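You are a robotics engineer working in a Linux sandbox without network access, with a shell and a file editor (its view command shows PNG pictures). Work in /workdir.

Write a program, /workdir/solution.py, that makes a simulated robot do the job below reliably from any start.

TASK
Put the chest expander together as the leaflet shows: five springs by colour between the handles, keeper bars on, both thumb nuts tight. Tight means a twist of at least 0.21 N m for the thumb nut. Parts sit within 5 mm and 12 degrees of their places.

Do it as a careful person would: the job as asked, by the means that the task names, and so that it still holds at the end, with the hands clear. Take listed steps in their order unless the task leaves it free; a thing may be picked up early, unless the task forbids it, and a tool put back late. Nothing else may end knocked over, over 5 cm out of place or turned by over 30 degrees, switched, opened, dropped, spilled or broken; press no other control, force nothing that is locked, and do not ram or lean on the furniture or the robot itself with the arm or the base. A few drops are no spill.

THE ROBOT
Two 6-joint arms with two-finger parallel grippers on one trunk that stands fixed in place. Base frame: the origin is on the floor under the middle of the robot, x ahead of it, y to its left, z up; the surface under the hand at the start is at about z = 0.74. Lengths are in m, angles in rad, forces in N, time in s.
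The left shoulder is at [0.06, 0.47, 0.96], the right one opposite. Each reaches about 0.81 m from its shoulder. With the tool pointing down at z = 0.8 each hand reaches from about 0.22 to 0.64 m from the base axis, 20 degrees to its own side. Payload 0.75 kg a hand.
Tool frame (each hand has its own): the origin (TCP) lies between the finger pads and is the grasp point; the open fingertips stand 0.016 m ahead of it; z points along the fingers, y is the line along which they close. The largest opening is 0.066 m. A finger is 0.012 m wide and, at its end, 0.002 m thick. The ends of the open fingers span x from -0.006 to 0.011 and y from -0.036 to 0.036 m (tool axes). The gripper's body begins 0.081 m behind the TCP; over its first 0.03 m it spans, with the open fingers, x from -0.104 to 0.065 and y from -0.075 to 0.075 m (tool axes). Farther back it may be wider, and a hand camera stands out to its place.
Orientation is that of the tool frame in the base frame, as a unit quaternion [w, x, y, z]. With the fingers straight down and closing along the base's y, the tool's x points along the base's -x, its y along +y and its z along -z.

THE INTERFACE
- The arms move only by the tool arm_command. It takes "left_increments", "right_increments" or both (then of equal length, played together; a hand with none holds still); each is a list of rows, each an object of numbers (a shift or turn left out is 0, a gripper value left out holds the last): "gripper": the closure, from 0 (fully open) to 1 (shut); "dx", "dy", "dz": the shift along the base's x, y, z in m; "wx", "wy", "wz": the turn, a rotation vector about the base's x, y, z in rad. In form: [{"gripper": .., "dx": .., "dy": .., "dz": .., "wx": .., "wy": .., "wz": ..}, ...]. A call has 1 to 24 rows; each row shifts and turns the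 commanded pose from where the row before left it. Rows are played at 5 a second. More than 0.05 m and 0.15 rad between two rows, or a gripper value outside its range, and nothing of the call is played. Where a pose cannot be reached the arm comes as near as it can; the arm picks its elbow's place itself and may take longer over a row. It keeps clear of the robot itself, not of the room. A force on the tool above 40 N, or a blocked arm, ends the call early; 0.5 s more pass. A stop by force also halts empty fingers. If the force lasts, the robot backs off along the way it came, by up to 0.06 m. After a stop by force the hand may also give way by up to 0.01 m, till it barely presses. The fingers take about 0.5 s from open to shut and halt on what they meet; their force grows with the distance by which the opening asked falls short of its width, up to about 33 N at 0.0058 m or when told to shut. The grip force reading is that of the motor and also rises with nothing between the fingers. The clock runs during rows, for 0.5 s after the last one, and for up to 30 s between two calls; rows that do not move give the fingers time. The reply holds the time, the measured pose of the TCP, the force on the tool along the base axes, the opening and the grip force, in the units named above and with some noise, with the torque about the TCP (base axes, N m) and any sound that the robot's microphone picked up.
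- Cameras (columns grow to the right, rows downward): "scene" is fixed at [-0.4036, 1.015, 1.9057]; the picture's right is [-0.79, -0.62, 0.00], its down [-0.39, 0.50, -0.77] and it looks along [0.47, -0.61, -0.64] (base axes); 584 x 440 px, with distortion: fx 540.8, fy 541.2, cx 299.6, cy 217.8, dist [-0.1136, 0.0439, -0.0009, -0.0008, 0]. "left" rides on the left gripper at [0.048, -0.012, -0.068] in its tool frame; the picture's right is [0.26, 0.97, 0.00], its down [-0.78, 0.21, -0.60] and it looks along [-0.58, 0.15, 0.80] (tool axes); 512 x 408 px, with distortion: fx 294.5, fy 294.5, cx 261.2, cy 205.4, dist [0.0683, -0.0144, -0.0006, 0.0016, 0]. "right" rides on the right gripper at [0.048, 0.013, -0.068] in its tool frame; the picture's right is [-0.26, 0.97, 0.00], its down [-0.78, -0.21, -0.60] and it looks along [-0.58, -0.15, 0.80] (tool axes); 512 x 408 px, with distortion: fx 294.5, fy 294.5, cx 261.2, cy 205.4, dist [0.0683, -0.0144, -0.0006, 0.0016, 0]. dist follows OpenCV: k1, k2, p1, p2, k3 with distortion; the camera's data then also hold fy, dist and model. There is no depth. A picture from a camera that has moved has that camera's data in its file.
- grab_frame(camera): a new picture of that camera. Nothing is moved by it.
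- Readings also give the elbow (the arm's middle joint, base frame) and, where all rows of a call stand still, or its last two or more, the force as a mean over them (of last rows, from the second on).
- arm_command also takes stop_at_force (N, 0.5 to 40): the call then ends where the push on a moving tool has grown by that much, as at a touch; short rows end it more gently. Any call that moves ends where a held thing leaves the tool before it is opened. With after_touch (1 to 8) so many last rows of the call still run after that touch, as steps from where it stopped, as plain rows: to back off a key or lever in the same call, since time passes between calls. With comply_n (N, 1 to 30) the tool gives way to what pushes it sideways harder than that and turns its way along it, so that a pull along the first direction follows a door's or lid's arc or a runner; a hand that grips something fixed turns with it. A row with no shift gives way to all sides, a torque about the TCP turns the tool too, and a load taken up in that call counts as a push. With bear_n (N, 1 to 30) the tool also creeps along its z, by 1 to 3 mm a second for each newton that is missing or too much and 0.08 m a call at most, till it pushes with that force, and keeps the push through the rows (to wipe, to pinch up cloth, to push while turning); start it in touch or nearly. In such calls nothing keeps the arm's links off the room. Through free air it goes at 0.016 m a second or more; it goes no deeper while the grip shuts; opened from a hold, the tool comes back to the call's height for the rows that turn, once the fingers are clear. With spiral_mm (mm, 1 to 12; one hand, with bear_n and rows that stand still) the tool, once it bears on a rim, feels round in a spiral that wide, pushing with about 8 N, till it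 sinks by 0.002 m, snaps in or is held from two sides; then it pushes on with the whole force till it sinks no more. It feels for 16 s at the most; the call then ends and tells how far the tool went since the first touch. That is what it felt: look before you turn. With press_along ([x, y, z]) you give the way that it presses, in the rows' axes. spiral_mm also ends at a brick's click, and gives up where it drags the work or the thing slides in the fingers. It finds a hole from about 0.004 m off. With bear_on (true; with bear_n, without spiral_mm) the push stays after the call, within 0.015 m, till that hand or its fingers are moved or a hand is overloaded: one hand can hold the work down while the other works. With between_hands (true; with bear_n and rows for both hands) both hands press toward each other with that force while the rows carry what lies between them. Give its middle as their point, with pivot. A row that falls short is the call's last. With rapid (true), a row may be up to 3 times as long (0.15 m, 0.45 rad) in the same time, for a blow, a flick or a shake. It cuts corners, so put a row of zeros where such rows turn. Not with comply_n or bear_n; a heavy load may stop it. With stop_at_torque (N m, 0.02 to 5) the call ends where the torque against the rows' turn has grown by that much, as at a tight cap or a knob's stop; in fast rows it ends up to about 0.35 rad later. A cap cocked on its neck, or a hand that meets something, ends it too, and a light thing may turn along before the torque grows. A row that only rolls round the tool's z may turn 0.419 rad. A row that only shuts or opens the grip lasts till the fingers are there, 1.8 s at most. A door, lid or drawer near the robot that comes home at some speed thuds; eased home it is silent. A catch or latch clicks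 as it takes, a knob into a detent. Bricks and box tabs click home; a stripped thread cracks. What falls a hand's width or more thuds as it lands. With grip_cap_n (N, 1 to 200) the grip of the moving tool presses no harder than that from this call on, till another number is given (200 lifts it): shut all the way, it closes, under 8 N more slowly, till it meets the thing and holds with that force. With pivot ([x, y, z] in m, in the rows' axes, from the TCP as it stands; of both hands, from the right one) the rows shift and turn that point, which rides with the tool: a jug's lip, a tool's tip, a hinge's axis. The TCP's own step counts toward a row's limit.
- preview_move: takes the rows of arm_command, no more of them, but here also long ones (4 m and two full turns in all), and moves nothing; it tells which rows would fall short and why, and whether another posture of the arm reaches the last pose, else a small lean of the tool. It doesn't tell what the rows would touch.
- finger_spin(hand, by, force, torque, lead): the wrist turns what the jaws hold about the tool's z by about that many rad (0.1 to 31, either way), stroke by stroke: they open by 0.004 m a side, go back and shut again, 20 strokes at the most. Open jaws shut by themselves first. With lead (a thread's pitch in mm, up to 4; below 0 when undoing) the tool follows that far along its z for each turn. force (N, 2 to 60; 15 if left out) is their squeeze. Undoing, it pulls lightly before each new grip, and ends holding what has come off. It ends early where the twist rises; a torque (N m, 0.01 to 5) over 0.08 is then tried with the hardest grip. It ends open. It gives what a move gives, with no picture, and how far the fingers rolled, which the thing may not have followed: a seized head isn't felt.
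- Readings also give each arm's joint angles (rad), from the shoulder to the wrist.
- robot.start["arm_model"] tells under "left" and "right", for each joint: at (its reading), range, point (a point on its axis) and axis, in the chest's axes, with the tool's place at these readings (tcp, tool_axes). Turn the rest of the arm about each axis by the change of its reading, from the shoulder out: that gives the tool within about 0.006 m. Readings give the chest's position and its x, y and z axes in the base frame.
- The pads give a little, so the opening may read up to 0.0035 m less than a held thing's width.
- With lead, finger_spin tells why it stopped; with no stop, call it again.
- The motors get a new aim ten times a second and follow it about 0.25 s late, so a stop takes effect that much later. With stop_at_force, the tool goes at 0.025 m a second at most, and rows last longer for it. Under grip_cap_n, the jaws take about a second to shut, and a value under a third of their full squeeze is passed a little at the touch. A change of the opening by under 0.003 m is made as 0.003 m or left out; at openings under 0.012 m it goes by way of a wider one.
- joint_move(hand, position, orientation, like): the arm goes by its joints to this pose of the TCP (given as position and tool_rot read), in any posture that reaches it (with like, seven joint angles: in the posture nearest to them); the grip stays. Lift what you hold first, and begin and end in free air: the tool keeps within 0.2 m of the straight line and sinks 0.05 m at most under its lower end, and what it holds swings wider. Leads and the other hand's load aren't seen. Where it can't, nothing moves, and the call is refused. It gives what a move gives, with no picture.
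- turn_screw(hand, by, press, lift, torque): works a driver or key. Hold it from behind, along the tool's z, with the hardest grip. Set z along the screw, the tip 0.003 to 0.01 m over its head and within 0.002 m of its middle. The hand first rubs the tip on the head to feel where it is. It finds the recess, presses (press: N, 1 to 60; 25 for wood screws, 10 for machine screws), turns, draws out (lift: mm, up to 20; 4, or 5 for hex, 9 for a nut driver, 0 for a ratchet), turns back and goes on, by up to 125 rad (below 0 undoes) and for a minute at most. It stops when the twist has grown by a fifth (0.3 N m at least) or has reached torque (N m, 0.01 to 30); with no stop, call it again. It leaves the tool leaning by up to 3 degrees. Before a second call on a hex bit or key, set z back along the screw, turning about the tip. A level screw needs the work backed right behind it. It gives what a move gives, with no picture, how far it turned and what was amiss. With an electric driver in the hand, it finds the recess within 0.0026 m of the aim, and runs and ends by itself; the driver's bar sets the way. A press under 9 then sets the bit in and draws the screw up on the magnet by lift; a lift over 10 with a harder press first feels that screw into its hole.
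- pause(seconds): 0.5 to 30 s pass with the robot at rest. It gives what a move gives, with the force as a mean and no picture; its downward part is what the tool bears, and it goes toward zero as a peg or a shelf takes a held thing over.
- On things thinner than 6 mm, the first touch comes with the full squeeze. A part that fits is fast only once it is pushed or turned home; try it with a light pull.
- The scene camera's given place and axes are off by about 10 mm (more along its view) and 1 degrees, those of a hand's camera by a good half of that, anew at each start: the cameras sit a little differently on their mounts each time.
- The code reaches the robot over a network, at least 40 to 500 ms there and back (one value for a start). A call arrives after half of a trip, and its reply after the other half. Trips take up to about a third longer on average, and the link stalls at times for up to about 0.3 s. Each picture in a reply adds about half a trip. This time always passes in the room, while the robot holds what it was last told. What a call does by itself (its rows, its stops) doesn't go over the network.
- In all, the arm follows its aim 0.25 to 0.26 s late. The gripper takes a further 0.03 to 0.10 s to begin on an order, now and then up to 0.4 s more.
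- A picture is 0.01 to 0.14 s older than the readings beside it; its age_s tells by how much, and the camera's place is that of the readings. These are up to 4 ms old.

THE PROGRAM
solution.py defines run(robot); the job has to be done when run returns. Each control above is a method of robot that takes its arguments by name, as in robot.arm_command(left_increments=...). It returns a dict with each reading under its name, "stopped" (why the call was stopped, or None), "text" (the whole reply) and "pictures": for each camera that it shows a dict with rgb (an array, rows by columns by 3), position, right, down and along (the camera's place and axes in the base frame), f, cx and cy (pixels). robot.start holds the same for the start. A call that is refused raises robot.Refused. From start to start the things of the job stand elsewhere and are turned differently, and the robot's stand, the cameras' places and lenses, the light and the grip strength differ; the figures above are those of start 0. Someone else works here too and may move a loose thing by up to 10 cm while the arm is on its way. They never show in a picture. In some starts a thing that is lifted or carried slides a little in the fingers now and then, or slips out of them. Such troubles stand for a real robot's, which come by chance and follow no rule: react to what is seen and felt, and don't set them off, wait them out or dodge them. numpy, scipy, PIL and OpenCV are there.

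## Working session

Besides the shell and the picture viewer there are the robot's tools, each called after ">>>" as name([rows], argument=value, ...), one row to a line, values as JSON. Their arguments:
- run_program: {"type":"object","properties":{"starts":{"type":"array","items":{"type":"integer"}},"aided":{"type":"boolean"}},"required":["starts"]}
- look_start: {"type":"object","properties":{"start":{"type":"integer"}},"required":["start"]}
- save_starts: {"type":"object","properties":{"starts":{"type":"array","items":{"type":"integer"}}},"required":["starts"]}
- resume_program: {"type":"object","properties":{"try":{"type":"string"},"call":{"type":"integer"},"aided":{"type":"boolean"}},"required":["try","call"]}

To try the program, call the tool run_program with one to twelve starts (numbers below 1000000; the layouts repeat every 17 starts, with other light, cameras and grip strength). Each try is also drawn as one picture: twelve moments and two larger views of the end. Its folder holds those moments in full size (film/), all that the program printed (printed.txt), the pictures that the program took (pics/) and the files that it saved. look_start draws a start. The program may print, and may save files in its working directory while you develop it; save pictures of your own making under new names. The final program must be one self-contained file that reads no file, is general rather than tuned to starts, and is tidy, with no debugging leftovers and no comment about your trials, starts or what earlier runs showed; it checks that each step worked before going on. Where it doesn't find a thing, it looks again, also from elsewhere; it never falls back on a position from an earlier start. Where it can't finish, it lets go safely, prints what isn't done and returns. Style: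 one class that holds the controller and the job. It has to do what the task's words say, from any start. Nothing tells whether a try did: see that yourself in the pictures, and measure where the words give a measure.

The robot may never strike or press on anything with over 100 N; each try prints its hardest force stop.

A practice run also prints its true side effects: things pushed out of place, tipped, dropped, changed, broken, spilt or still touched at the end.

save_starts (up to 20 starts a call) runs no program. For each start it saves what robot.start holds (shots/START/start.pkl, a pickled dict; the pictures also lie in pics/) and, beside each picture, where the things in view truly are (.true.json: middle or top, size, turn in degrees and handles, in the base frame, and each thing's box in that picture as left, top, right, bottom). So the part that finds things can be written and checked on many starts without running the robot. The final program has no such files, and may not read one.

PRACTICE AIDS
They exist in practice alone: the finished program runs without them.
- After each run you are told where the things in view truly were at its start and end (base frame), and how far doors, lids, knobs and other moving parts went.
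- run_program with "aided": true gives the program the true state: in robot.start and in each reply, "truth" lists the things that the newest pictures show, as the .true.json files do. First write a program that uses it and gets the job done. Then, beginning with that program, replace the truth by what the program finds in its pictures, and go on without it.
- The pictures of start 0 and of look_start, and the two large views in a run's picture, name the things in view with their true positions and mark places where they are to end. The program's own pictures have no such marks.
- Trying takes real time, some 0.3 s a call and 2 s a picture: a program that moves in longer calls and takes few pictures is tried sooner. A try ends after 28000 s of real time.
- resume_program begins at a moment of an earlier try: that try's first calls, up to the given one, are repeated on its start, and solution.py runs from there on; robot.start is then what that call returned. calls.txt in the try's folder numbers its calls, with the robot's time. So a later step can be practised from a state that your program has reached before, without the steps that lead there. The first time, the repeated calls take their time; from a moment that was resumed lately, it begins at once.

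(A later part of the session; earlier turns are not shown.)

```bash
cd /workdir; cat src/a_geom.py
```

```text
"""Assembles the chest expander: two handles, five springs, two keeper bars, two thumb nuts.

The hand cameras fit edge models of the parts. One Kalman filter holds the poses of all parts
together with the errors of both arms, so every picture also calibrates the arm that took it.
Lengths are in metres and angles in radians; the part drawings are in millimetres.
"""
import itertools
from collections import Counter
from functools import partial
from types import SimpleNamespace

import cv2
import numpy as np
from scipy.spatial import ConvexHull
from scipy.spatial.transform import Rotation

TABLE = 0.74                        # height of the table top
BOARD = 0.008                       # thickness of the two boards
JOINTS = [0, 1, 3, 4, 5, 6]         # the readings that belong to real joints
SENSES = 8                          # edge directions that are told apart
HUES = {"orange": (28, 7), "yellow": (47, 10), "blue": (218, 18), "red": (2, 11)}       # and their spread, in degrees
TINTS = list(HUES) + ["dark", "steel", "pale"]
TIP = np.array([0.004, 0, 0.016])   # the middle between the fingertips in the tool frame
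EYES = np.array([(-0.12, 0, 0), (0.12, 0, 0)])          # of a spring
HOLES = np.array([(0, -0.03, 0), (0, 0.03, 0)])         # points that steer a keeper bar
WHOLE = SimpleNamespace(low=np.array([-0.218, -0.072, 0]), high=np.array([0.218, 0.072, 0]))     # the expander
MAP_CORNER, MAP_SIZE, MAP_PITCH = np.array([0.1, -0.9]), (200, 450), 0.004     # the map of the table


# ---------------------------------------------------------------------------------- geometry

def turn(vector):
    return Rotation.from_rotvec(vector).as_matrix()


def frame(position=(0, 0, 0), rotation=(0, 0, 0)):
    """A 4 x 4 pose from a position and a rotation vector or matrix."""
    pose = np.eye(4)
    pose[:3, :3] = rotation if np.ndim(rotation) == 2 else turn(np.array(rotation, float))
    pose[:3, 3] = position
    return pose


def flat(x, y, z, yaw=0.0):
    return frame((x, y, z), (0, 0, yaw))


def inverse(pose):
    return frame(-pose[:3, :3].T @ pose[:3, 3], pose[:3, :3].T)


def carry(pose, points):
    return np.asarray(points) @ pose[:3, :3].T + pose[:3, 3]


def step(six):
    return frame(six[:3], six[3:])


def twist(pose):
    return np.r_[pose[:3, 3], Rotation.from_matrix(pose[:3, :3]).as_rotvec()]


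def adjoint(pose):
    """Carries a small twist (shift, turn) out of the given frame."""
    rotation = pose[:3, :3]
    return np.block([[rotation, np.cross(pose[:3, 3], rotation.T).T], [np.zeros((3, 3)), rotation]])


def bearing(vector):
    return np.arctan2(vector[..., 1], vector[..., 0])


def yaw_of(pose):
    return bearing(pose[..., :3, 0])


def wrap(angle, period=2 * np.pi):
    return (angle + period / 2) % period - period / 2


def spread(*sigmas):
    return np.diag(np.square(sigmas))


# ------------------------------------------------------------------------------- part models

def box(xs, ys, zs, bevel=0.0):
    ranges = np.array([xs, ys, zs], float)
    inner = ranges + [bevel, -bevel]
    return np.array([corner for k in range(3) for corner in itertools.product(
        *[ranges[i] if i == k else inner[i] for i in range(3)])])


def lathe(axis, centre, profile, sides=24):
    """Rings about a coordinate axis, given as (place along it, radius)."""
    angle = np.arange(sides) * 2 * np.pi / sides
    rings = [np.c_[np.full(sides, at), radius * np.cos(angle), radius * np.sin(angle)] for at, radius in profile]
    return np.roll(np.vstack(rings), axis, axis=1) + centre


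def shape(solids, rims=(), tints=(), length=None, spacing=1.5, crease=60, period=np.pi):
    """Samples the edges of convex solids and the rims of holes. Tints are coloured spots on top;
    the period is the turn after which the thing looks alike, 0 for a round one."""
    edges, planes = [], []
    for corners in solids:
        corners = np.unique(corners, axis=0) * 1e-3
        hull = ConvexHull(corners)
        normals = hull.equations[:, :3]
        planes.append(np.unique(hull.equations.round(6), axis=0))
        for i, k in np.argwhere(hull.neighbors > np.arange(len(normals))[:, None]):
            first, second = normals[i], normals[hull.neighbors[i, k]]
            if first @ second < 0.9998:
                edges.append((*corners[np.delete(hull.simplices[i], k)], first, second, first + second,
                              first @ second < np.cos(np.radians(crease))))
    for ring in rims:
        ring, up = ring * 1e-3, np.cross(ring[1] - ring[0], ring[2] - ring[1])
        edges += [(a, b, up, up, ring.mean(0) - a, True) for a, b in zip(ring, np.roll(ring, 1, axis=0))]
    samples = []
    for a, b, *rest in edges:
        count = max(1, round(np.linalg.norm(b - a) * 1e3 / spacing))
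        samples += [(a + (b - a) * (k + 0.5) / count, (b - a) / count, *rest) for k in range(count)]
    points, runs, first, second, outward, sharp = map(np.array, zip(*samples))
    weights = np.ones(len(points))
    if length is not None:
        weights[np.abs(runs[:, length]) < 0.95 * np.linalg.norm(runs, axis=1)] = 2.5
    spots = [(*spot, TINTS.index(tint)) for tint, places in tints for spot in places]
    spots = np.array(spots, float).reshape(-1, 4)
    return SimpleNamespace(points=points, runs=runs, first=first, second=second, outward=outward, sharp=sharp,
                           weights=weights, trust=weights, planes=planes, period=period, angle=0, low=points.min(0),
                           high=points.max(0), spots=spots[:, :3] * 1e-3, tints=spots[:, 3].astype(int))


def handle_shape(barred=False):
    """Origin under the stud, x toward the springs, y along the bar; with or without its keeper bar."""
    solids = [box((-11.6, 11.6), (-71.7, 71.7), (0, 10), 0.8),
              lathe(1, (-85.15, 0, 13.25), [(-60.9, 10.5), (-35, 12.55), (0, 12.87), (35, 12.55), (60.9, 10.5)]),
              lathe(2, (0, 0, 0), [(10, 2.9), (32, 2.9), (33, 2.1)], 16)]
    if barred:
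        solids.append(box((-10, 10), (-70, 70), (12.5, 21.5)))
    else:
        solids += [lathe(2, (0, y, 0), [(10, 2.6), (20.3, 2.6), (21.8, 1.7)], 16) for y in (-56, -28, 28, 56)]
    holes = [lathe(2, (0, y, 0), [(21.5, 3.32)], 16) for y in (-56, -28, 28, 56) if barred]
    for side in (1, -1):
        solids.append(lathe(1, (-85.15, 0, 13.25), [(side * 60.9, 12.73), (side * 71, 12.73)]))
        solids.append(np.array([(x, side * y, z) for y in (61.4, 70.6)
                                for x, z in ((-10.6, 0.5), (-10.6, 9.67), (-77, 22.35), (-77, 1))]))
    dark = [(-7, y, 10.1) for y in range(-60, 61, 20)] + [(x, y, 9 - x / 5) for x in (-30, -60) for y in (-66, 66)]
    steel = [(x, y, 21.5) for x in (-5, 5) for y in range(-42, 43, 28) if barred]
    orange = [(-85, y, 26.2) for y in range(-50, 51, 10)]
    model = shape(solids, holes, [("orange", orange), ("dark", dark), ("steel", steel)], period=2 * np.pi)
    if barred:
        model.trust = np.where((model.points[:, 2] > 0.012) & (model.points[:, 0] > -0.0102), 0.15, 1)     # it has play
    return model


def spring_shape(colour):
    """Origin in the middle, x along the spring, the eyes level."""
    solids, rims = [lathe(0, (0, 0, 0), [(-35, 7.5), (35, 7.5)])], []
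    for end in (1, -1):
        solids += [lathe(0, (0, 0, 0), [(end * 35, 6.43), (end * 96.35, 6.43), (end * 103.4, 2.6)]),
                   lathe(2, (end * 120, 0, 0), [(-1.25, 8), (1.25, 8)]),
                   box(sorted((end * 103.4, end * 112.6)), (-3.1, 3.1), (-1.25, 1.25))]
        rims.append(lathe(2, (end * 120, 0, 0), [(1.25, 4.2)], 16))
    model = shape(solids, rims, [(colour, [(x, 0, 7.5) for x in range(-30, 31, 6)])], length=0)
    x, y, z = np.abs(model.points.T) * 1e3
    model.weights[(x > 35.1) & (x < 103.5)] = 0.15                          # the ribbed coils have no clear outline
    model.weights[(x > 103.5) & (model.points[:, 2] < 1e-3)] = 0            # only the eyes' upper faces stand out
    model.weights[(x > 103.3) & (x < 113) & (y < 3)] = 0                    # no seams where the solids meet
    model.weights[(x > 34.9) & (x < 35.1) & (np.hypot(y, z) < 7)] = 0
    return model


def keeper_shape(on_side):
    """Origin under the middle, y along the bar, which lies flat or stands on its narrow side."""
    if on_side:
        x, z, rims = 4.5, 20, [lathe(0, (0, 0, 10), [(side * 4.5, 3.32)], 16)[::side] for side in (1, -1)]
    else:
        x, z, rims = 10, 9, [lathe(2, (0, 0, 0), [(9, 3.32)], 16)]
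    holes = [rim + (0, y, 0) for rim in rims for y in range(-56, 57, 28)]
    steel = [(side * x / 2, y, z) for side in (1, -1) for y in range(-42, 43, 28)]
    model = shape([box((-x, x), (-70, 70), (0, z))], holes, [("steel", steel)], length=1)
    if on_side:                                                             # its sides mirror the table
        _, y, z = np.abs(model.points.T) * 1e3
        model.angle, model.weights = np.pi / 2, np.select([z < 0.1, (z > 19.9) & (y > 69.9)], [0.05, 6], 1)
        model.trust = model.weights
    return model


def nut_shape(angle):
    """A nut that rests with its top tipped so far toward x. Origin on the ground under the middle of its disc."""
    def rings(profile, sides):
        return lathe(2, (0, 0, -10), profile, sides) @ turn((0, angle, 0)).T

    solids = [rings([(5, 13.64), (14.8, 13.64)], 36), rings([(0, 7.5), (5, 7.5)], 24)]
    middle = np.array([0, 0, -np.vstack(solids)[:, 2].min()])
    holes = [rings([(14.8, 2.96)], 16) + middle, rings([(0, 2.96)], 16)[::-1] + middle]
    on_rim = 1 < angle < 2
    face = rings([(14.8, 9) if angle < 1 else (5, 10.6)], 8)
    face = rings([(2, 7.5), (7, 13.64), (13, 13.64)], 12) if on_rim else face
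    model = shape([solid + middle for solid in solids], holes, [("yellow", face[face[:, 2] > 0.1] + middle)],
                  period=2 * np.pi * (np.sin(angle) > 0.1))
    model.angle, model.middle = angle, middle[2]
    radius = np.linalg.norm(np.cross(model.points * 1e3 - middle, (np.sin(angle), 0, np.cos(angle))), axis=1)
    hole, hub = (1, 1.5) if on_rim else (5, 0.3)                            # they tell which way round it lies
    model.weights = np.select([radius < 4, radius < 13], [hole, hub], 1)
    return model


def board_shape(tint, rails):
    """Origin under the middle, x along the long side."""
    bare = [(x, y, 8) for x in (-80, -40, 0, 40, 80) for y in (-63, -21, 21, 63)]
    if not rails:
        bare = [(x, y, 8) for x in (-138, -70, 0, 70, 138) for y in (-98, 0, 98) if abs(x) > 100 or y]
    solids = [box((-145, 145), (-105, 105), (0, 8))] + [box((x - 6, x + 6), (-99, 99), (7, 18)) for x in rails]
    model = shape(solids, tints=[(tint, bare)], spacing=3)
    model.weights *= np.isin(np.round(model.points[:, 2] * 1e3, 2), (8, 18))        # only the upper edges stand out
    return model


def finger_solids(width):
    """The tapering ends of both fingers in the tool frame."""
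    section = [(8.87, 0, 1.7, 16), (-1.12, 0, 1.7, 16), (16.3, 3.83, 18.7, -22), (-28.7, 7.66, 35.7, -60)]
    return [np.array([(x, side * (width * 500 + y), z) for x, *ys, z in section for y in ys]) for side in (1, -1)]


def finger_shape(width):
    """Only the outline that stands out against the background, and the hollow in each finger's inner face."""
    def mirrored(points):
        return [np.array([(x, side * (width * 500 + y), z) for x, y, z in points[::side]]) for side in (1, -1)]

    dark = np.vstack(mirrored([(4, 0, 12), (12, 4, 0), (-4, 1, 4)]))
    hollows = mirrored([(2.7, 1.8, -2.1), (-12.9, 6.1, -45), (11.2, 6.1, -45)])
    model = shape(finger_solids(width), hollows, [("dark", dark)], crease=179)
    x, y, z = model.points.T
    inner = (x < -0.002) & (np.abs(y) < width / 2 + 0.006)
    model.weights *= (z > -0.016) | (inner | model.sharp) & (z > -0.04)
    model.trust = model.weights * np.where(model.sharp, 0.2, 1)             # in dim light the hollows hardly show
    return model


def hand_shape(width):
    """All of a gripper that may hide something."""
    sections = ((-14, 16, 3.5, 19, -19), (-22, 29, 5, 27, -33), (-30, 34, 7, 34, -50), (-40, 34, 9, 42, -80))
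    roots = [np.array([(x, side * (width * 500 + y), z) for *xy, z in sections for x in xy[:2] for y in xy[2:]])
             for side in (1, -1)]
    return shape(finger_solids(width) + roots + [box((-104, 65), (-75, 75), (-200, -81))], spacing=50)


def grown(model, margin):
    """The model's bounds with a margin."""
    return SimpleNamespace(low=model.low - margin, high=model.high + margin)


def ground_plan(model, pose):
    """The four corners of the model's bounds on the table."""
    (x0, y0, _), (x1, y1, _) = model.low, model.high
    return carry(pose, [(x0, y0, 0), (x1, y0, 0), (x1, y1, 0), (x0, y1, 0)])[:, :2]


def hidden(model, eye, points, grow=-1.5e-4):
    """Which points the model hides from the eye; all in the model's frame."""
    hit = np.zeros(len(points), bool)
    for planes in model.planes:
        room = grow - planes[:, :3] @ eye - planes[:, 3]
        rate = (points - eye) @ planes[:, :3].T
        share = room / np.where(np.abs(rate) < 1e-12, 1e-12, rate)
        hit |= np.where(rate < 0, share, 0).max(1) < np.minimum(np.where(rate >= 0, share, 1).min(1), 1)
    return hit


def outline(model, eye):
    """The samples on the silhouette and on the creases that face the eye."""
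    sight = eye - model.points
    first, second = (model.first * sight).sum(1) > 0, (model.second * sight).sum(1) > 0
    return np.flatnonzero(((first != second) | (first & model.sharp)) & (model.weights > 0))


# ---------------------------------------------------------------------------------- pictures

def white_balance(image):
    """The gain for each colour that makes the picture's greyish parts, mostly the table, a middle grey."""
    value = image.max(2)
    grey = (np.ptp(image, axis=2) < 0.3 * value) & (value > 0.45 * np.percentile(value, 70))
    return 125 / np.median(image[grey], axis=0)


def prepare(image, valid, gains):
    """The gradients of a balanced picture and its cues: one map for each edge direction and each tint."""
    smooth = cv2.GaussianBlur(image, (0, 0), 0.7)
    gx, gy = cv2.Scharr(smooth, -1, 1, 0) / 32, cv2.Scharr(smooth, -1, 0, 1) / 32
    xx, xy, yy = (np.einsum("ijk,ijk->ij", a, b) for a, b in ((gx, gx), (gx, gy), (gy, gy)))
    energy = xx + yy + 1e-6
    grain = float(np.sqrt(np.median(energy[valid]))) if valid.any() else 1.0
    strength = energy / (energy + (5 + 2 * grain) ** 2)
    cos, sin = (xx - yy) / energy, 2 * xy / energy
    cues = [strength * np.maximum(cos * float(np.cos(a)) + sin * float(np.sin(a)), 0) ** 2
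            for a in np.arange(SENSES) * 2 * np.pi / SENSES]
    hue, saturation, value = cv2.split(cv2.cvtColor(smooth.clip(0) / 255, cv2.COLOR_RGB2HSV))
    raw_hue, _, exposure = cv2.split(cv2.cvtColor(smooth.clip(0) / gains, cv2.COLOR_RGB2HSV))
    glare = np.clip((exposure - 220) / 18, 0, 1)            # an overexposed colour is paler and needs no balancing
    hue = hue + glare * wrap(raw_hue - hue, 360)
    vivid = np.clip((saturation - 0.38) / 0.1 + 2 * glare, 0, 1) * np.clip((value - 0.08) / 0.1, 0, 1)
    cues += [vivid * np.exp(-0.5 * (wrap(hue - middle, 360) / (width * (1 + glare))) ** 2)
             for middle, width in HUES.values()]
    cues += [np.clip(margin / 0.1, 0, 1) for margin in (
        0.47 - value, np.minimum(value - 0.25, 0.5 - saturation), np.minimum(value - 0.48, 0.45 - saturation))]
    return SimpleNamespace(image=image, valid=valid, gx=gx, gy=gy, grain=grain, cues=np.array(cues), blurred={})


def blurred_cues(view, sigma):
    """The cues, widened so that a near miss still scores; what is out of sight counts little."""
    if sigma not in view.blurred:
        maps = np.array([cv2.GaussianBlur(cue, (0, 0), sigma) for cue in view.cues * view.valid])
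        maps[:SENSES] = np.minimum(maps[:SENSES] * max(1.0, 0.7 * sigma), 1)
        maps[:, ~view.valid] = 0.25
        view.blurred[sigma] = maps
    return view.blurred[sigma]


def project(view, points):
    return points[..., :2] / np.maximum(points[..., 2:], 1e-3) * view.lens[0, 0] + view.lens[:2, 2]


def pixels(view, points):
    """Rows and columns of points in the camera's frame, kept within the picture."""
    places = np.rint(project(view, points)).astype(int).clip(0, np.array(view.valid.shape[::-1]) - 1)
    return places[..., 1], places[..., 0]


def image_edges(view, model, pose, chosen):
    """Camera points, pixel places, pixel normals and pixel lengths of the chosen samples."""
    points = carry(pose, model.points[chosen])
    places = project(view, points)
    runs = project(view, points + model.runs[chosen] @ pose[:3, :3].T) - places
    lengths = np.linalg.norm(runs, axis=1) + 1e-9
    return points, places, np.c_[-runs[:, 1], runs[:, 0]] / lengths[:, None], lengths


def sense_of(normals):
    return np.rint(bearing(normals) / np.pi * SENSES).astype(int) % SENSES


def edge_rates(view, pose, points, normals):
    """Pixels that each edge moves along its normal for a small twist of the model."""
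    depth = points[:, 2]
    rates = np.c_[normals, -(normals * points[:, :2]).sum(1) / depth] * (view.lens[0, 0] / depth)[:, None]
    rates = rates @ pose[:3, :3]
    return np.c_[rates, np.cross(carry(inverse(pose), points), rates)]


def nearest_edges(view, places, normals, reach):
    """Offset and strength of the likeliest edge along each normal."""
    along = np.arange(-reach - 1, reach + 1.01, 0.5)
    grid = (places[:, None] + along[None, :, None] * normals[:, None]).astype(np.float32)
    gx, gy = (cv2.remap(g, grid[..., 0], grid[..., 1], cv2.INTER_CUBIC) for g in (view.gx, view.gy))
    nx, ny = normals.T[:, :, None, None]
    across, aside = np.linalg.norm(gx * nx + gy * ny, axis=2), np.linalg.norm(gy * nx - gx * ny, axis=2)
    before, here, after = across[:, :-2], across[:, 1:-1], across[:, 2:]
    peak = (here >= before) & (here > after) & (here > 1.5 * aside[:, 1:-1]) & (here > 1 + 1.5 * view.grain)
    offsets = along[1:-1] + 0.25 * (before - after) / np.minimum(before - 2 * here + after, -1e-6)
    strengths = peak * here / (here + 8)
    best = (strengths * np.exp(-0.5 * np.minimum(offsets / (0.6 * reach), 30) ** 2)).argmax(1)
    rows = np.arange(len(places))
    return np.where(peak[rows, best], offsets[rows, best], 0), strengths[rows, best]


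def search(view, model, pose, doubt, chosen, spots, random):
    """The pose near the expected one that best matches the cues, by sampling ever more narrowly."""
    points, _, normals, lengths = image_edges(view, model, pose, chosen)
    rates = edge_rates(view, pose, points, normals)
    blur = np.sqrt(np.mean(((rates @ doubt) * rates).sum(1)))
    if blur < 0.8:
        return pose
    share = lengths * model.weights[chosen]
    picked = np.searchsorted(np.cumsum(share) / share.sum(), (np.arange(120) + 0.5) / 120)
    probes = np.vstack([model.points[chosen[picked]], model.spots[spots]]).astype(np.float32)
    layers = np.r_[sense_of(normals[picked]), SENSES + model.tints[spots]]
    weights = np.r_[np.full(120, 1 / 120), np.full(len(spots), 0.4 / max(len(model.spots), 1))]
    values, axes = np.linalg.eigh(doubt)
    root = axes * np.sqrt(values.clip(0))
    count = int(np.clip(150 * blur, 300, 2500))
    best, scale = np.zeros((1, 6)), 1.2
    while blur * scale > 0.6:
        tries = np.vstack([best, best[random.integers(len(best), size=count)] + scale * random.normal(size=(count, 6))])
        moves = tries @ root.T
        rotations = (pose[:3, :3] @ turn(moves[:, 3:])).astype(np.float32)
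        moved = probes @ rotations.transpose(0, 2, 1) + carry(pose, moves[:, :3]).astype(np.float32)[:, None]
        cues = blurred_cues(view, 1 if blur * scale < 4 else 2.5 if blur * scale < 12 else 5)
        scores = cues[(layers, *pixels(view, moved))] @ weights - 0.004 * np.square(tries).sum(1)
        best, scale = tries[np.argsort(-scores)[:max(6, count // 40)]], scale * 0.6
    return pose @ step(root @ best[0])


def refine(view, model, pose, expected, doubt, chosen):
    """Fits the samples to the nearest edges. Gives the pose, what the picture tells of it, and the support."""
    prior = np.zeros((7, 7))
    prior[:6, :6], prior[6, 6] = np.linalg.inv(doubt + 1e-12 * np.eye(6)), 1 / 0.3 ** 2
    swell = 0.0
    for reach in (4, 3, 3, 2, 2, 1.5, 1.5):
        points, places, normals, lengths = image_edges(view, model, pose, chosen)
        rates = edge_rates(view, pose, points, normals)
        rates = np.c_[rates, np.sign((rates[:, :3] * model.outward[chosen]).sum(1))]
        offsets, strengths = nearest_edges(view, places + swell * rates[:, 6:] * normals, normals, reach)
        weights = strengths * np.minimum(lengths / 3, 1) * np.minimum(model.trust[chosen], 1)
        weights /= (1 + (offsets / (0.5 * reach)) ** 2) ** 2 * 0.5 ** 2
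        info, pull = rates.T @ (rates * weights[:, None]), rates.T @ (weights * offsets)
        change = np.linalg.solve(info + prior, pull + prior @ np.r_[twist(inverse(pose) @ expected), -swell])
        pose, swell, pull = pose @ step(change[:6]), swell + change[6], pull - info @ change
    # All outlines may look a little too wide or too narrow; that freedom is taken out of the result.
    link = info[:6, 6] / (info[6, 6] + prior[6, 6])
    pull = pull[:6] - link * (pull[6] - prior[6, 6] * swell)
    info = info[:6, :6] - np.outer(link, info[6, :6])
    middle = np.average(points, axis=0, weights=lengths)
    lever = adjoint(frame(carry(inverse(pose), middle)))
    floor = lever @ spread(*[1e-4 + 5e-4 * middle[2]] * 3, *[0.002] * 3) @ lever.T
    soften = np.linalg.inv(np.eye(6) + info @ floor)
    near = np.maximum(1.0, 3.5e-4 * view.lens[0, 0] / points[:, 2])
    matched = (strengths > 0) & (np.abs(offsets) < near)
    likeness, trusted = (np.average(matched, weights=lengths * w[chosen]) for w in (model.weights, model.trust))
    return SimpleNamespace(pose=pose, info=soften @ info, pull=soften @ pull,
                           likeness=likeness, support=max(likeness, trusted))


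def from_above(view, camera, height, corner, size, pitch):
    """The picture as a map of a level plane: columns along x and rows along y from the corner."""
    plane = inverse(camera) @ np.array([[pitch, 0, corner[0]], [0, pitch, corner[1]], [0, 0, height], [0, 0, 1]])
    warp = dict(M=view.lens @ plane[:3], dsize=size, flags=cv2.INTER_LINEAR | cv2.WARP_INVERSE_MAP)
    ahead = np.add.outer(np.arange(size[1]) * plane[2, 1], np.arange(size[0]) * plane[2, 0]) + plane[2, 2] > 0.02
    return cv2.warpPerspective(view.image, borderMode=cv2.BORDER_REPLICATE, **warp), \
        (cv2.warpPerspective(view.valid.astype(np.float32), **warp) > 0.99) & ahead


def match(cues, model, pitch):
    """Best score and heading of the model's top view at every place of a map of cues."""
    chosen = outline(model, np.array([1e-3, 1e-3, 10.0]))
    chosen = chosen[~hidden(model, np.array([1e-3, 1e-3, 10.0]), model.points[chosen])]
    share = np.linalg.norm(model.runs[chosen, :2], axis=1) * model.weights[chosen]
    chosen = chosen[np.searchsorted(np.cumsum(share) / share.sum(), (np.arange(60) + 0.5) / 60)]
    probes = np.vstack([model.points[chosen], model.spots])
    weights = np.r_[np.full(60, 1 / 60), np.full(len(model.spots), 0.6 / len(model.spots))].astype(np.float32)
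    pad = int(np.linalg.norm(probes, axis=1).max() / pitch) + 2
    rows, columns = cues.shape[1:]
    padded = np.pad(cues, ((0, 0), (pad, pad), (pad, pad)), constant_values=0.25)
    best, heading = np.zeros((2, rows, columns), np.float32)
    for yaw in np.arange(0, max(model.period, 0.01), np.radians(4)):
        rotation = turn((0, 0, yaw))
        runs = model.runs[chosen] @ rotation.T
        layers = np.r_[sense_of(np.c_[-runs[:, 1], runs[:, 0]]), SENSES + model.tints]
        total = np.zeros((rows, columns), np.float32)
        for layer, weight, (x, y, _) in zip(layers, weights, np.rint(probes @ rotation.T / pitch).astype(int) + pad):
            total += weight * padded[layer, y:y + rows, x:x + columns]
        heading[total > best] = yaw
        best = np.maximum(best, total)
    return best, heading


# -------------------------------------------------------------------------------- kinematics

def chain(arm, joints):
    """The tool's pose at these joint angles, and the twist that each joint gives it."""
    pose, pivots, axes = np.eye(4), [], []
    for point, axis, rotation in zip(arm.points, arm.axes, turn(arm.axes * (joints - arm.zero)[:, None])):
        pivots.append(carry(pose, point))
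        axes.append(pose[:3, :3] @ axis)
        pose = pose @ frame(point - rotation @ point, rotation)
    return pose @ arm.home, np.hstack([np.cross(pivots, axes), axes]).T


def solve(arm, goal, joints):
    """The joint angles near the given ones that put the tool at the goal, or None."""
    for _ in range(40):
        pose, twists = chain(arm, joints)
        gap, rates = twist(inverse(pose) @ goal), adjoint(inverse(pose)) @ twists
        if np.abs(gap).max() < 1e-5:
            return joints
        change = np.linalg.solve(rates.T @ rates + 1e-6 * np.eye(6), rates.T @ gap)
        joints = joints + change * min(1, 0.4 / np.abs(change).max())
        joints[2] = max(joints[2], 0.25)
    return None


def downward(position, yaw, tilt=0.0, lean=0.0):
    """A tool pose with the fingers down and its x along the heading. They tilt toward its -x and lean sideways."""
    return flat(*position, yaw) @ frame(rotation=(np.pi + lean, 0, 0)) @ frame(rotation=(0, -tilt, 0))


def strain(arm, poses):
    """A quick measure of how hard these tool poses are for an arm, there and somewhat higher; infinite if too hard."""
    wrist = poses[..., :3, 3] - 0.2 * poses[..., :3, 2] - arm.points[1] - arm.shift
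    radius = np.hypot(wrist[..., 0], wrist[..., 1])
    stretch = np.hypot(radius, np.maximum(np.abs(wrist[..., 2]), np.abs(wrist[..., 2] + 0.08)))
    roll = np.abs(wrap(yaw_of(poses) - bearing(wrist) + np.pi))
    cost = np.maximum(stretch - 0.56, 0) * 8 + np.maximum(0.3 - radius, 0) * 5 + 0.02 * roll ** 2
    return np.where((stretch < 0.596) & (radius > 0.2) & (roll < 2.75), cost, np.inf)


def holds(places, leans=(0,), tilts=(0, 0.17, 0.32, 0.45, -0.17, -0.32)):
    """Tool poses in a part's frame. A place is (middle of the fingertips, heading, width, cost, is it round)."""
    found = []
    for place, tilt, lean in itertools.product(places, tilts, leans):
        tip, yaw, width, cost, is_round = place
        tip = np.array(tip) * 1e-3 + (0, 0, 0.004 * abs(tilt) + 0.002 * abs(lean))
        found.append(SimpleNamespace(pose=downward(tip, yaw, tilt, lean) @ frame(-TIP), width=width * 1e-3,
                                     tilt=tilt, lean=lean, round=is_round,
                                     cost=cost + abs(tilt) * (1.5 if tilt < 0 else 1) + 4 * abs(lean)))
    return found


def inside(model, points, grow):
    """Which points lie in the model, grown by so much."""
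    return np.any([(points @ planes[:, :3].T + planes[:, 3]).max(1) < grow for planes in model.planes], axis=0)


def raised(pose, height):
    return frame((0, 0, height)) @ pose


class Expander:
    """The controller and the job."""

    PLAY = np.array([1.2, 1.2, 1.5, 2.0, 2.0, 2.5]) * 1e-3     # slack between a motor and its link
    BAND = np.array([5, 13, 9.5, 3, 2, 3]) * 1e-3              # first guess of how far each joint trails its aim
    SAG = np.array([0, -12, -6, 0, -6, 0]) * 1e-3               # and of how far it hangs off its aim
    OPEN = 0.066
    NUT = np.array([0.0025, 0, 0.021])                          # the foot of a nut that is turned, in the tool frame
    TWIST = 0.21                                                # N m that make a nut tight
    STIFFNESS = 25.0                                            # of the wrist's roll, in N m for a radian
    SPARE = 0.0007                                              # the skew that tightening the second nut takes back
    CLEAR = TABLE + 0.1                                         # the TCP's least height on the way
```

```bash
cd /workdir; cat src/b_filter.py
```

```text
    def __init__(self, robot):
        self.robot, self.reply = robot, robot.start
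        self.random = np.random.default_rng(0)
        self.doubt, self.site, self.undone = np.zeros((0, 0)), None, [("the whole expander", None, None)]
        self.tries, self.failures = Counter(), 0    # of each step, and in a row
        self.leeway, self.bent = 0.003, -0.002      # the skew that passes, and the one to hold while tightening
        self.arms = self.left, self.right = self.new_arm("left", 1), self.new_arm("right", -1)
        handle, quarter = handle_shape(), np.pi / 2
        self.bars = keeper, on_side = keeper_shape(False), keeper_shape(True)
        handle.holds = holds([((0, y, 3), yaw, 23.2, 0, False) for y in (14, -14) for yaw in (quarter, -quarter)]
                             + [((-85, 0, 9), yaw, 25.6, 0.15, True) for yaw in (quarter, -quarter)], (0, 0.15, -0.15))
        keeper.holds = holds([((0, 0, 3), yaw, 20, 0, False) for yaw in (quarter, -quarter)],
                             (0, 0.15, -0.15, 0.28, -0.28, 0.36, -0.36))
        on_side.holds = holds([((0, 0, 10), yaw, 9, 0, False) for yaw in (quarter, -quarter)], (0, 0.15, -0.15))
        self.attitudes = [nut_shape(angle) for angle in (0, 0.7, quarter, np.pi)]
        for nut in self.attitudes:
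            height = max(nut.middle - 6.5, 2.5)
            nut.holds = holds([((1.5 * np.cos(yaw), 1.5 * np.sin(yaw), height), yaw, 27.2, 0, False)
                               for yaw in np.arange(0, 6, np.pi if nut.period else np.pi / 6)])
            nut.slanted, = holds([((-2, 0, max(nut.middle - 6, 1.8)), np.pi, 27.2, 0, False)], tilts=[-0.6])
        self.barred = handle_shape(barred=True)
        self.barred.holds = [hold for hold in handle.holds if hold.round]
        self.handles = [self.new_part("handle", handle, 0.004, 0.012) for _ in range(2)]
        self.springs = [self.new_part(colour + " spring", spring_shape(colour), 0.019, 0.0)
                        for colour in ("yellow", "blue", "red", "blue", "yellow")]
        for spring in self.springs:
            spring.model.holds = holds([((end * x, 0, -3.5), (1 - end) * quarter, 12.9, cost, True)
                                        for x, cost in ((90, 0), (50, 0.4)) for end in (1, -1)],
                                       (0, 0.12, -0.12, 0.24, -0.24, 0.38, -0.38), (0, 0.17, 0.32, 0.45, -0.17))
        self.boards = [self.new_part(tint + " board", board_shape(tint, rails), 0.0, BOARD)
                       for tint, rails in (("pale", ()), ("dark", (-120, 120)))]
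        self.keepers = [self.new_part("keeper bar", keeper, 0.007, 0.009) for _ in range(2)]
        self.nuts = [self.new_part("thumb nut", self.attitudes[0], 0.007, 0.013) for _ in range(2)]
        self.parts = self.boards + self.handles + [self.springs[k] for k in (2, 1, 3, 0, 4)] + self.keepers + self.nuts

    # ------------------------------------------------------------------------------ the filter

    def new_state(self, sigmas):
        first = len(self.doubt)
        self.doubt = np.pad(self.doubt, (0, len(sigmas)))
        self.doubt[first:, first:] = spread(*sigmas)
        return slice(first, first + len(sigmas))

    def new_arm(self, name, side):
        start = self.robot.start
        model, picture = start["arm_model"][name], start["pictures"][name]
        chest = frame(start["chest position"], np.transpose(start["chest axes"]))
        axes = np.array(model["axis"])[JOINTS] @ chest[:3, :3].T
        arm = SimpleNamespace(
            name=name, side=side, zero=np.array(model["at"])[JOINTS], limits=np.array(model["range"])[JOINTS],
            points=carry(chest, np.array(model["point"])[JOINTS]), axes=axes / np.linalg.norm(axes, axis=1)[:, None],
            home=chest @ step(twist(frame(model["tcp"], np.transpose(model["tool_axes"])))),
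            joints=np.array(start[name + "_joint angles"])[JOINTS], width=start[name + "_grip_width"],
            offsets=np.zeros(6), play=np.zeros(6), shift=np.zeros(3), band=self.BAND, bias=self.SAG,
            gains=None, calibrated=False, part=None, shut=False, adrift=True, down=False, tight=False, drag=None,
            at_offsets=self.new_state([0.04] * 6), at_play=self.new_state(self.PLAY),
            at_shift=self.new_state([0.004] * 3), at_mount=self.new_state([0.005] * 3 + [0.008] * 3))
        arm.aim = arm.joints + self.SAG
        camera = frame(picture["position"], np.transpose([picture[axis] for axis in ("right", "down", "along")]))
        arm.mount = inverse(chain(arm, arm.joints)[0]) @ step(twist(camera))
        arm.lens = np.array([[picture["f"], 0, picture["cx"]], [0, picture["f"], picture["cy"]], [0, 0, 1]])
        true_lens = arm.lens + np.diag([0, picture["fy"] - picture["f"], 0])
        arm.grid = cv2.initUndistortRectifyMap(true_lens, np.array(picture["dist"], float), None, arm.lens,
                                               picture["rgb"].shape[1::-1], cv2.CV_32FC1)
        return arm

    def new_part(self, name, model, height, rim):
        """height: its usual place over the table; rim: that of its outline over its own origin."""
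        return SimpleNamespace(at=self.new_state([0.0] * 6), name=name, kind=name.split()[-1], model=model,
                               height=height, rim=rim, home=None, pose=None, holder=None, missing=False)

    @staticmethod
    def tool(arm):
        """Where the tool truly is."""
        return frame(arm.shift) @ chain(arm, arm.joints + arm.offsets + arm.play)[0]

    def tool_rates(self, arm):
        rates = np.zeros((6, len(self.doubt)))
        twists = adjoint(frame(arm.shift)) @ chain(arm, arm.joints + arm.offsets + arm.play)[1]
        rates[:, arm.at_offsets], rates[:, arm.at_play], rates[:3, arm.at_shift] = twists, twists, np.eye(3)
        return rates

    def camera(self, arm):
        return self.tool(arm) @ arm.mount

    def place(self, part):
        """Where a part is in the room; part.pose is in the tool's frame while a hand holds it."""
        return self.tool(part.holder) @ part.pose if part.holder else part.pose

    def place_rates(self, part):
        rates = self.tool_rates(part.holder) if part.holder else np.zeros((6, len(self.doubt)))
        if part.at:
            rates[:, part.at] = adjoint(self.place(part))
        return rates

    def in_camera(self, arm, part):
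        """The part's pose in an arm's camera, and how that changes with the state."""
        camera, place, rates = self.camera(arm), self.place(part), self.tool_rates(arm)
        rates[:, arm.at_mount] = adjoint(camera)
        return inverse(camera) @ place, adjoint(inverse(place)) @ (self.place_rates(part) - rates)

    def correct(self, change):
        for arm in self.arms:
            arm.offsets, arm.play = arm.offsets + change[arm.at_offsets], arm.play + change[arm.at_play]
            arm.shift, arm.mount = arm.shift + change[arm.at_shift], arm.mount @ step(change[arm.at_mount])
        for part in self.parts:
            if part.pose is not None:
                part.pose = part.pose @ step(change[part.at] * (1, 1, 1, 1, 1, part.model.period > 0))

    def fuse(self, expect, measured, info, pull=0.0):
        """Updates the filter with a measured pose; expect() gives the filter's own idea of it, with rates."""
        total = np.zeros(len(self.doubt))
        for _ in range(3):
            expected, rates = expect()
            gain = self.doubt @ rates.T @ np.linalg.inv(np.eye(6) + info @ rates @ self.doubt @ rates.T)
            change = gain @ (info @ (twist(inverse(expected) @ measured) + rates @ total) + pull)
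            self.correct(change - total)
            total = change
        self.doubt = self.doubt - gain @ info @ rates @ self.doubt
        self.doubt = (self.doubt + self.doubt.T) / 2

    def absorb(self, reply):
        """Takes in the readings of a reply. A joint that has moved has a new slack."""
        self.reply = reply
        for arm in self.arms:
            joints = np.array(reply[arm.name + "_joint angles"])[JOINTS]
            travel = np.abs(joints - arm.joints)
            arm.joints, arm.width = joints, reply[arm.name + "_grip_width"]
            kept = np.exp(-travel / 0.03)
            arm.play = arm.play * kept
            self.doubt[arm.at_play] *= kept[:, None]
            self.doubt[:, arm.at_play] *= kept
            self.doubt[arm.at_play, arm.at_play] += np.diag((1 - kept ** 2) * self.PLAY ** 2)
            self.doubt[arm.at_offsets, arm.at_offsets] += np.eye(6) * 0.001 ** 2 * max(*travel[:5], 0.1 * travel[5])
        return reply

    @staticmethod
    def shaken(part, shift, rise):
        """The doubt of a part whose rim may have gone so far sideways and so far up or down."""
        radius = (part.model.high - part.model.low).max() / 2
        roll = min(shift * 50, 0.4) if part.kind == "spring" else rise / radius
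        return spread(shift, shift, rise, roll, rise / radius, min(shift / radius, 0.4))

    @staticmethod
    def slid(part, amount):
        """The doubt of a held part that may have slid along the pads or turned between them."""
        lever = adjoint(inverse(part.pose) @ frame(TIP))
        most = [1, 0.0005, 1, 1 if part.holder.hold.round else 0.008, 1, 0.015]
        return lever @ spread(*np.minimum(amount * np.array([0.001, 0.0004, 0.001, 0.03, 0.03, 0.012]), most)) @ lever.T

    def shake(self, parts, shift, rise=0.0):
        for part in parts:
            self.doubt[part.at, part.at] += self.shaken(part, shift, rise)

    def forget(self, part, pose, doubt=0.0):
        """Gives a part a new pose that owes nothing to what was known of it."""
        self.doubt[part.at], self.doubt[:, part.at] = 0, 0
        self.doubt[part.at, part.at], part.pose, part.holder = doubt, pose, None

    def hand_over(self, part, holder):
        """From now on the part moves with the holder's tool, or with nothing."""
        place, rates = self.place(part), self.place_rates(part)
        part.holder, part.pose = holder, inverse(self.tool(holder)) @ place if holder else place
        change = np.eye(len(self.doubt))
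        change[part.at] = adjoint(inverse(place)) @ (rates - (self.tool_rates(holder) if holder else 0))
        self.doubt = change @ self.doubt @ change.T

    # ---------------------------------------------------------------------------------- seeing

    def picture(self, arm):
        """A picture of a hand's camera, taken at rest and undistorted."""
        self.call("pause", seconds=0.5)
        image = self.robot.grab_frame(camera=arm.name)["pictures"][arm.name]["rgb"].astype(np.float32)
        return cv2.remap(image, *arm.grid, cv2.INTER_CUBIC, None, cv2.BORDER_REPLICATE)

    @staticmethod
    def develop(arm, image):
        (xs, ys), (rows, columns) = arm.grid, image.shape[:2]
        valid = (xs > 3) & (xs < columns - 4) & (ys > 2) & (ys < rows - 3)
        valid[[0, -1]], valid[:, [0, -1]] = False, False
        view = prepare(image * arm.gains, valid, arm.gains)
        view.arm, view.lens, view.fits, view.things = arm, arm.lens, {}, []
        return view

    def find_fingers(self, arm, images):
        """Learns how the camera sits on the hand. The dark fingers stand out in the brightest of several pictures."""
        arm.gains = white_balance(np.vstack(images))
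        view = self.develop(arm, np.max(images, axis=0))
        fingers = SimpleNamespace(kind="fingers", model=finger_shape(arm.width), pose=np.eye(4), holder=arm, at=None)
        view.things = [(fingers.model, inverse(arm.mount))]
        fits = filter(None, [self.fit(view, fingers, 0.0) for _ in range(3)])
        fit = max(fits, key=lambda fit: fit.likeness, default=None)
        self.report("fingers", arm, len(images), fit and round(fit.support, 2))
        if fit and fit.support > 1.04 - 0.035 * len(images):
            self.fuse(lambda: self.in_camera(arm, fingers), fit.pose, fit.info, fit.pull)
            arm.calibrated = True

    def masked(self, arm, image):
        """A developed picture without the camera's own fingers."""
        view, (rows, columns) = self.develop(arm, image), image.shape[:2]
        xs, ys = np.meshgrid(np.arange(1.5, columns, 4), np.arange(1.5, rows, 4))
        rays = np.c_[xs.ravel(), ys.ravel(), np.ones(xs.size)] @ np.linalg.inv(arm.lens).T
        hand = hand_shape(arm.width)
        hand.planes.pop()
        covered = hidden(hand, arm.mount[:3, 3], carry(arm.mount, rays), 8e-4).reshape(xs.shape)
        view.valid &= cv2.resize(covered.astype(np.float32), (columns, rows)) < 0.3
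        return view

    def stage(self, view):
        """Lists everything that may hide a part, posed in the camera's frame."""
        other = self.other(view.arm)
        things = [(part.model, self.place(part)) for part in self.parts if part.pose is not None]
        back = inverse(self.camera(view.arm))
        view.things = [(model, back @ pose) for model, pose in things + [(hand_shape(other.width), self.tool(other))]]

    def other(self, arm):
        return self.right if arm is self.left else self.left

    @staticmethod
    def in_sight(view, points, things):
        """Which points of the camera's frame are in the picture and not behind one of the things."""
        clear = (points[:, 2] > 0.02) & view.valid[pixels(view, points)]
        for model, pose in things:
            middle, radius = carry(pose, (model.low + model.high) / 2), np.linalg.norm(model.high - model.low) / 2
            nearest = points * np.clip(points @ middle / np.square(points).sum(1), 0, 1)[:, None]
            near = np.flatnonzero(clear & (np.linalg.norm(nearest - middle, axis=1) < radius + 0.005))
            if len(near):
                back = inverse(pose)
                clear[near] = ~hidden(model, back[:3, 3], carry(back, points[near]))
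        return clear

    def fit(self, view, part, extra, narrow=None):
        """Looks for a part about where it is expected, with some extra doubt. None if too little of it is in sight."""
        model = part.model
        expected, rates = self.in_camera(view.arm, part)
        doubt = rates @ self.doubt @ rates.T + extra
        if narrow is not None:
            doubt = np.linalg.solve(np.eye(6) + doubt @ narrow, doubt)
        others = [(m, p) for m, p in view.things if m is not model or np.abs(p - expected).max() > 1e-6]

        def visible(pose):
            chosen = outline(model, inverse(pose)[:3, 3])
            clear = self.in_sight(view, carry(pose, np.vstack([model.points[chosen], model.spots + (0, 0, 5e-4)])),
                                  others + [(model, pose)])
            chosen, spots = chosen[clear[:len(chosen)]], np.flatnonzero(clear[len(chosen):])
            return (chosen, spots) if image_edges(view, model, pose, chosen)[3].sum() > 50 else None

        samples = visible(expected)
        pose = samples and search(view, model, expected, doubt, *samples, self.random)
        for _ in range(2):
            samples = samples and visible(pose)
            if not samples:
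                return None
            fit = refine(view, model, pose, expected, doubt, samples[0])
            pose = fit.pose
        spots = samples[1]
        cues = view.cues[(SENSES + model.tints[spots], *pixels(view, carry(pose, model.spots[spots])))]
        fit.tint = (cues.sum() + 1) / (len(cues) + 1)
        fit.share = len(samples[0]) / len(outline(model, inverse(pose)[:3, 3]))
        return fit

    def unrest(self, part):
        """Four doubts for a part: it has stayed put, or has moved a little, somewhat or much."""
        if part.holder:
            return [self.slid(part, amount) for amount in (0, 0.5, 1.5, 5)]
        return [self.shaken(part, shift, 0 if part.kind in ("handle", "board") else rise)
                for shift, rise in ((0, 0), (0.0015, 0.0003), (0.004, 0.003), (0.015, 0.004))]

    def track(self, view, part, wanted):
        """Follows a known part into a picture. A wanted one is sought further off, too."""
        levels, best = self.unrest(part), None
        self.stage(view)
        for level in range(4 if wanted else 2):
            fit = self.fit(view, part, levels[level])
            if fit and fit.share > 0.6 and fit.support < 0.45:
                part.missing = True
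            if fit and (fit.tint > 0.35 or not level) and not self.taken(view, part, fit) and (
                    not best or fit.support > best.support + 0.05):
                best = fit
            if best and best.support > (0.85 if wanted and not level else 0.78):
                break
            if level and not part.holder and (not fit or fit.share < 0.2):
                break
        if not best or best.support < (0.72 if not wanted else 0.58 if part.model.angle else 0.63):
            return
        expected, rates = self.in_camera(view.arm, part)
        lead = best.info @ twist(inverse(expected) @ best.pose) + best.pull

        def weigh(level):
            """The evidence for a level of unrest, and by how many deviations the fit would then move the state."""
            doubt = rates @ self.doubt @ rates.T + levels[level]
            blend = np.eye(6) + best.info @ doubt
            pull = np.linalg.solve(blend, lead)
            evidence = (lead @ doubt @ pull - np.linalg.slogdet(blend)[1]) / 2 - 3 * level
            return evidence, level, np.sqrt(pull @ doubt @ pull)

        _, best.level, best.surprise = max(map(weigh, range(len(levels))))
        if best.surprise < 6 and (best.level < 2 or wanted and best.support > 0.72):
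            self.doubt[part.at, part.at] += levels[best.level]
            self.accept(view, part, best)
        else:
            self.report("rejected", part, wanted, best.level, round(best.surprise, 1), round(best.support, 2), round(best.share, 2))

    def accept(self, view, part, fit):
        self.fuse(lambda: self.in_camera(view.arm, part), fit.pose, fit.info, fit.pull)
        view.fits[id(part)], part.missing = fit, False

    def detect(self, view, part):
        """Seeks a part of unknown place all over the table in a picture."""
        corner, pitch = np.array([0.15, view.arm.side * 0.28 - 0.5]), 0.0015
        height = TABLE + part.height
        image, valid = from_above(view, self.camera(view.arm), height + part.rim, corner, (440, 668), pitch)
        above = prepare(image, valid, view.arm.gains)
        places = corner + 2 * pitch * np.stack(np.meshgrid(np.arange(220), np.arange(334)), axis=2)
        usable = above.valid[::2, ::2] & (np.minimum(*[self.distance(arm, places) for arm in self.arms]) < 0.75)
        patterns = {"nut": self.attitudes[:1], "bar": self.bars[:1 if self.site is None else 2]}
        guesses, least = [], 0.7
        if part in self.nuts and self.site is not None:     # it may have tumbled, and it mirrors what it lies next to
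            least = 0.5
            for spot in self.spots("yellow"):
                usable &= np.linalg.norm(places - spot[:2], axis=2) > 0.01
        for pattern in patterns.get(part.kind, [part.model]):
            scores, headings = match(blurred_cues(above, 2.5)[:, ::2, ::2], pattern, 2 * pitch)
            peaks = np.nonzero((scores == cv2.dilate(scores, np.ones((9, 9)))) & usable & (scores > least))
            for cell in sorted(zip(*peaks), key=lambda cell: -scores[cell])[:6]:
                pose = flat(*places[cell], height, headings[cell])
                guesses += [(*guess, scores[cell]) for guess in self.ways_up(part, pattern, pose)]
        if self.stud_awaits(part):
            guesses.append((self.attitudes[0], raised(self.seat(part), 0.003), 3))
        self.identify(view, part, guesses)

    def spots(self, tint):
        """Where the parts that lie at known places have this tint."""
        return [spot for part in self.parts if part.pose is not None and not part.holder
                for spot in carry(part.pose, part.model.spots[part.model.tints == TINTS.index(tint)])]

    def stud_awaits(self, part):
        """Whether this is a nut whose keeper bar is on."""
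        return part in self.nuts and self.keepers[self.nuts.index(part)] not in self.parts

    def is_over_stud(self, part, pose):
        return self.stud_awaits(part) and np.linalg.norm((pose - self.seat(part))[:2, 3]) < 0.012

    def ways_up(self, part, pattern, pose):
        """The models and poses that a part at this place may have: once the work has begun, a nut may have tumbled."""
        if part not in self.nuts or self.site is None:
            return [(pattern, pose)]
        return [(model, pose @ flat(0, 0, 0, yaw)) for model in self.attitudes
                for yaw in np.arange(0, max(model.period, 0.1), np.pi / (8 if model.angle > 1 else 4))]

    def identify(self, view, part, guesses):
        """Gives a part the best of some guesses (model, pose, head start), or no place if none fits the picture."""
        height, roll, pitch = {"board": (0.0003, 0.001, 0.001), "spring": (0.005, 0.4, 0.025),
                               "nut": (0.01, 0.025, 0.025)}.get(part.kind, (0.005, 0.025, 0.025))
        if self.site is not None and part.kind in ("bar", "spring", "handle"):       # it may lie across something
            height, roll, pitch = 0.007, max(roll, 0.05), 0.02 if part.kind == "bar" else 0.05
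        found, model, doubt = [], part.model, spread(0.2, 0.2, height, roll, pitch, 1.0)
        demands = {"bar": (0.82, 0.75, 0.45),                                       # a plain bar is easily mistaken
                   "nut": (0.68 if self.site is None else 0.6, 0.5, 0.35)}
        support, share, tint = demands.get(part.kind, (0.68, 0.5, 0.45))
        view.fits.pop(id(part), None)
        for part.model, pose, lead in guesses:
            self.forget(part, pose, doubt)
            self.stage(view)
            sight = carry(inverse(pose), self.camera(view.arm)[:3, 3])
            narrow = spread(0, 0, 0, 0, 0, 1 / 0.06)
            narrow[:3, :3] = (np.eye(3) - np.outer(sight, sight) / (sight @ sight)) / 0.004 ** 2
            fit = self.fit(view, part, 0.0, narrow)
            self.note(view, part, fit, lead)
            if not (fit and fit.support > support and fit.tint > tint and fit.share > share):
                continue
            over_stud = self.is_over_stud(part, self.camera(view.arm) @ fit.pose)
            if not self.taken(view, part, fit) and not (over_stud and part.model.angle):
                found.append((fit.likeness + lead + 0.03 * (part.model is model), part.model, pose, fit))
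        _, part.model, pose, fit = max(found, key=lambda option: option[0], default=(0, model, None, None))
        self.forget(part, pose, doubt)
        if fit:
            self.accept(view, part, fit)

    def taken(self, view, part, fit):
        """Whether another part of the same kind already lies where this one seems to be."""
        spot = carry(self.camera(view.arm), fit.pose[:3, 3])
        return not part.holder and any(
            np.linalg.norm(other.pose[:3, 3] - spot) < 0.012 for other in self.parts
            if other is not part and other.pose is not None and not other.holder and other.kind == part.kind)

    def study(self, view, wanted=()):
        """Follows the known parts that a picture shows well, then seeks the wanted ones of unknown place."""
        eye = self.camera(view.arm)[:3, 3]
        unknown = [part for part in wanted if part.pose is None]
        for part in self.parts:
            if part.pose is not None:
                distance = np.linalg.norm(self.place(part)[:3, 3] - eye)
                if part in wanted or (eye[2] > TABLE + 0.25 if part in self.boards else distance < 0.33):
                    self.track(view, part, part in wanted)
        for part in wanted:
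            fit = view.fits.get(id(part))
            if part in unknown:
                self.detect(view, part)
            elif part in self.nuts and fit and self.seems_tumbled(part, fit):
                guesses = self.ways_up(part, part.model, self.level(part.pose))
                self.identify(view, part, [(*guess, 0) for guess in guesses])
        return all(id(part) in view.fits for part in wanted[:1])

    def seems_tumbled(self, nut, fit):
        """Whether a near and slanting view shows a loose nut that is not clearly upright."""
        sight = inverse(fit.pose)[:3, 3]
        if self.site is None or nut.holder or not sight[2] / 0.98 < np.linalg.norm(sight) < 0.25:
            return False
        return (fit.likeness < 0.75 or nut.model.angle > 0) and not self.is_over_stud(nut, nut.pose)

    def note(self, *args):
        pass
```

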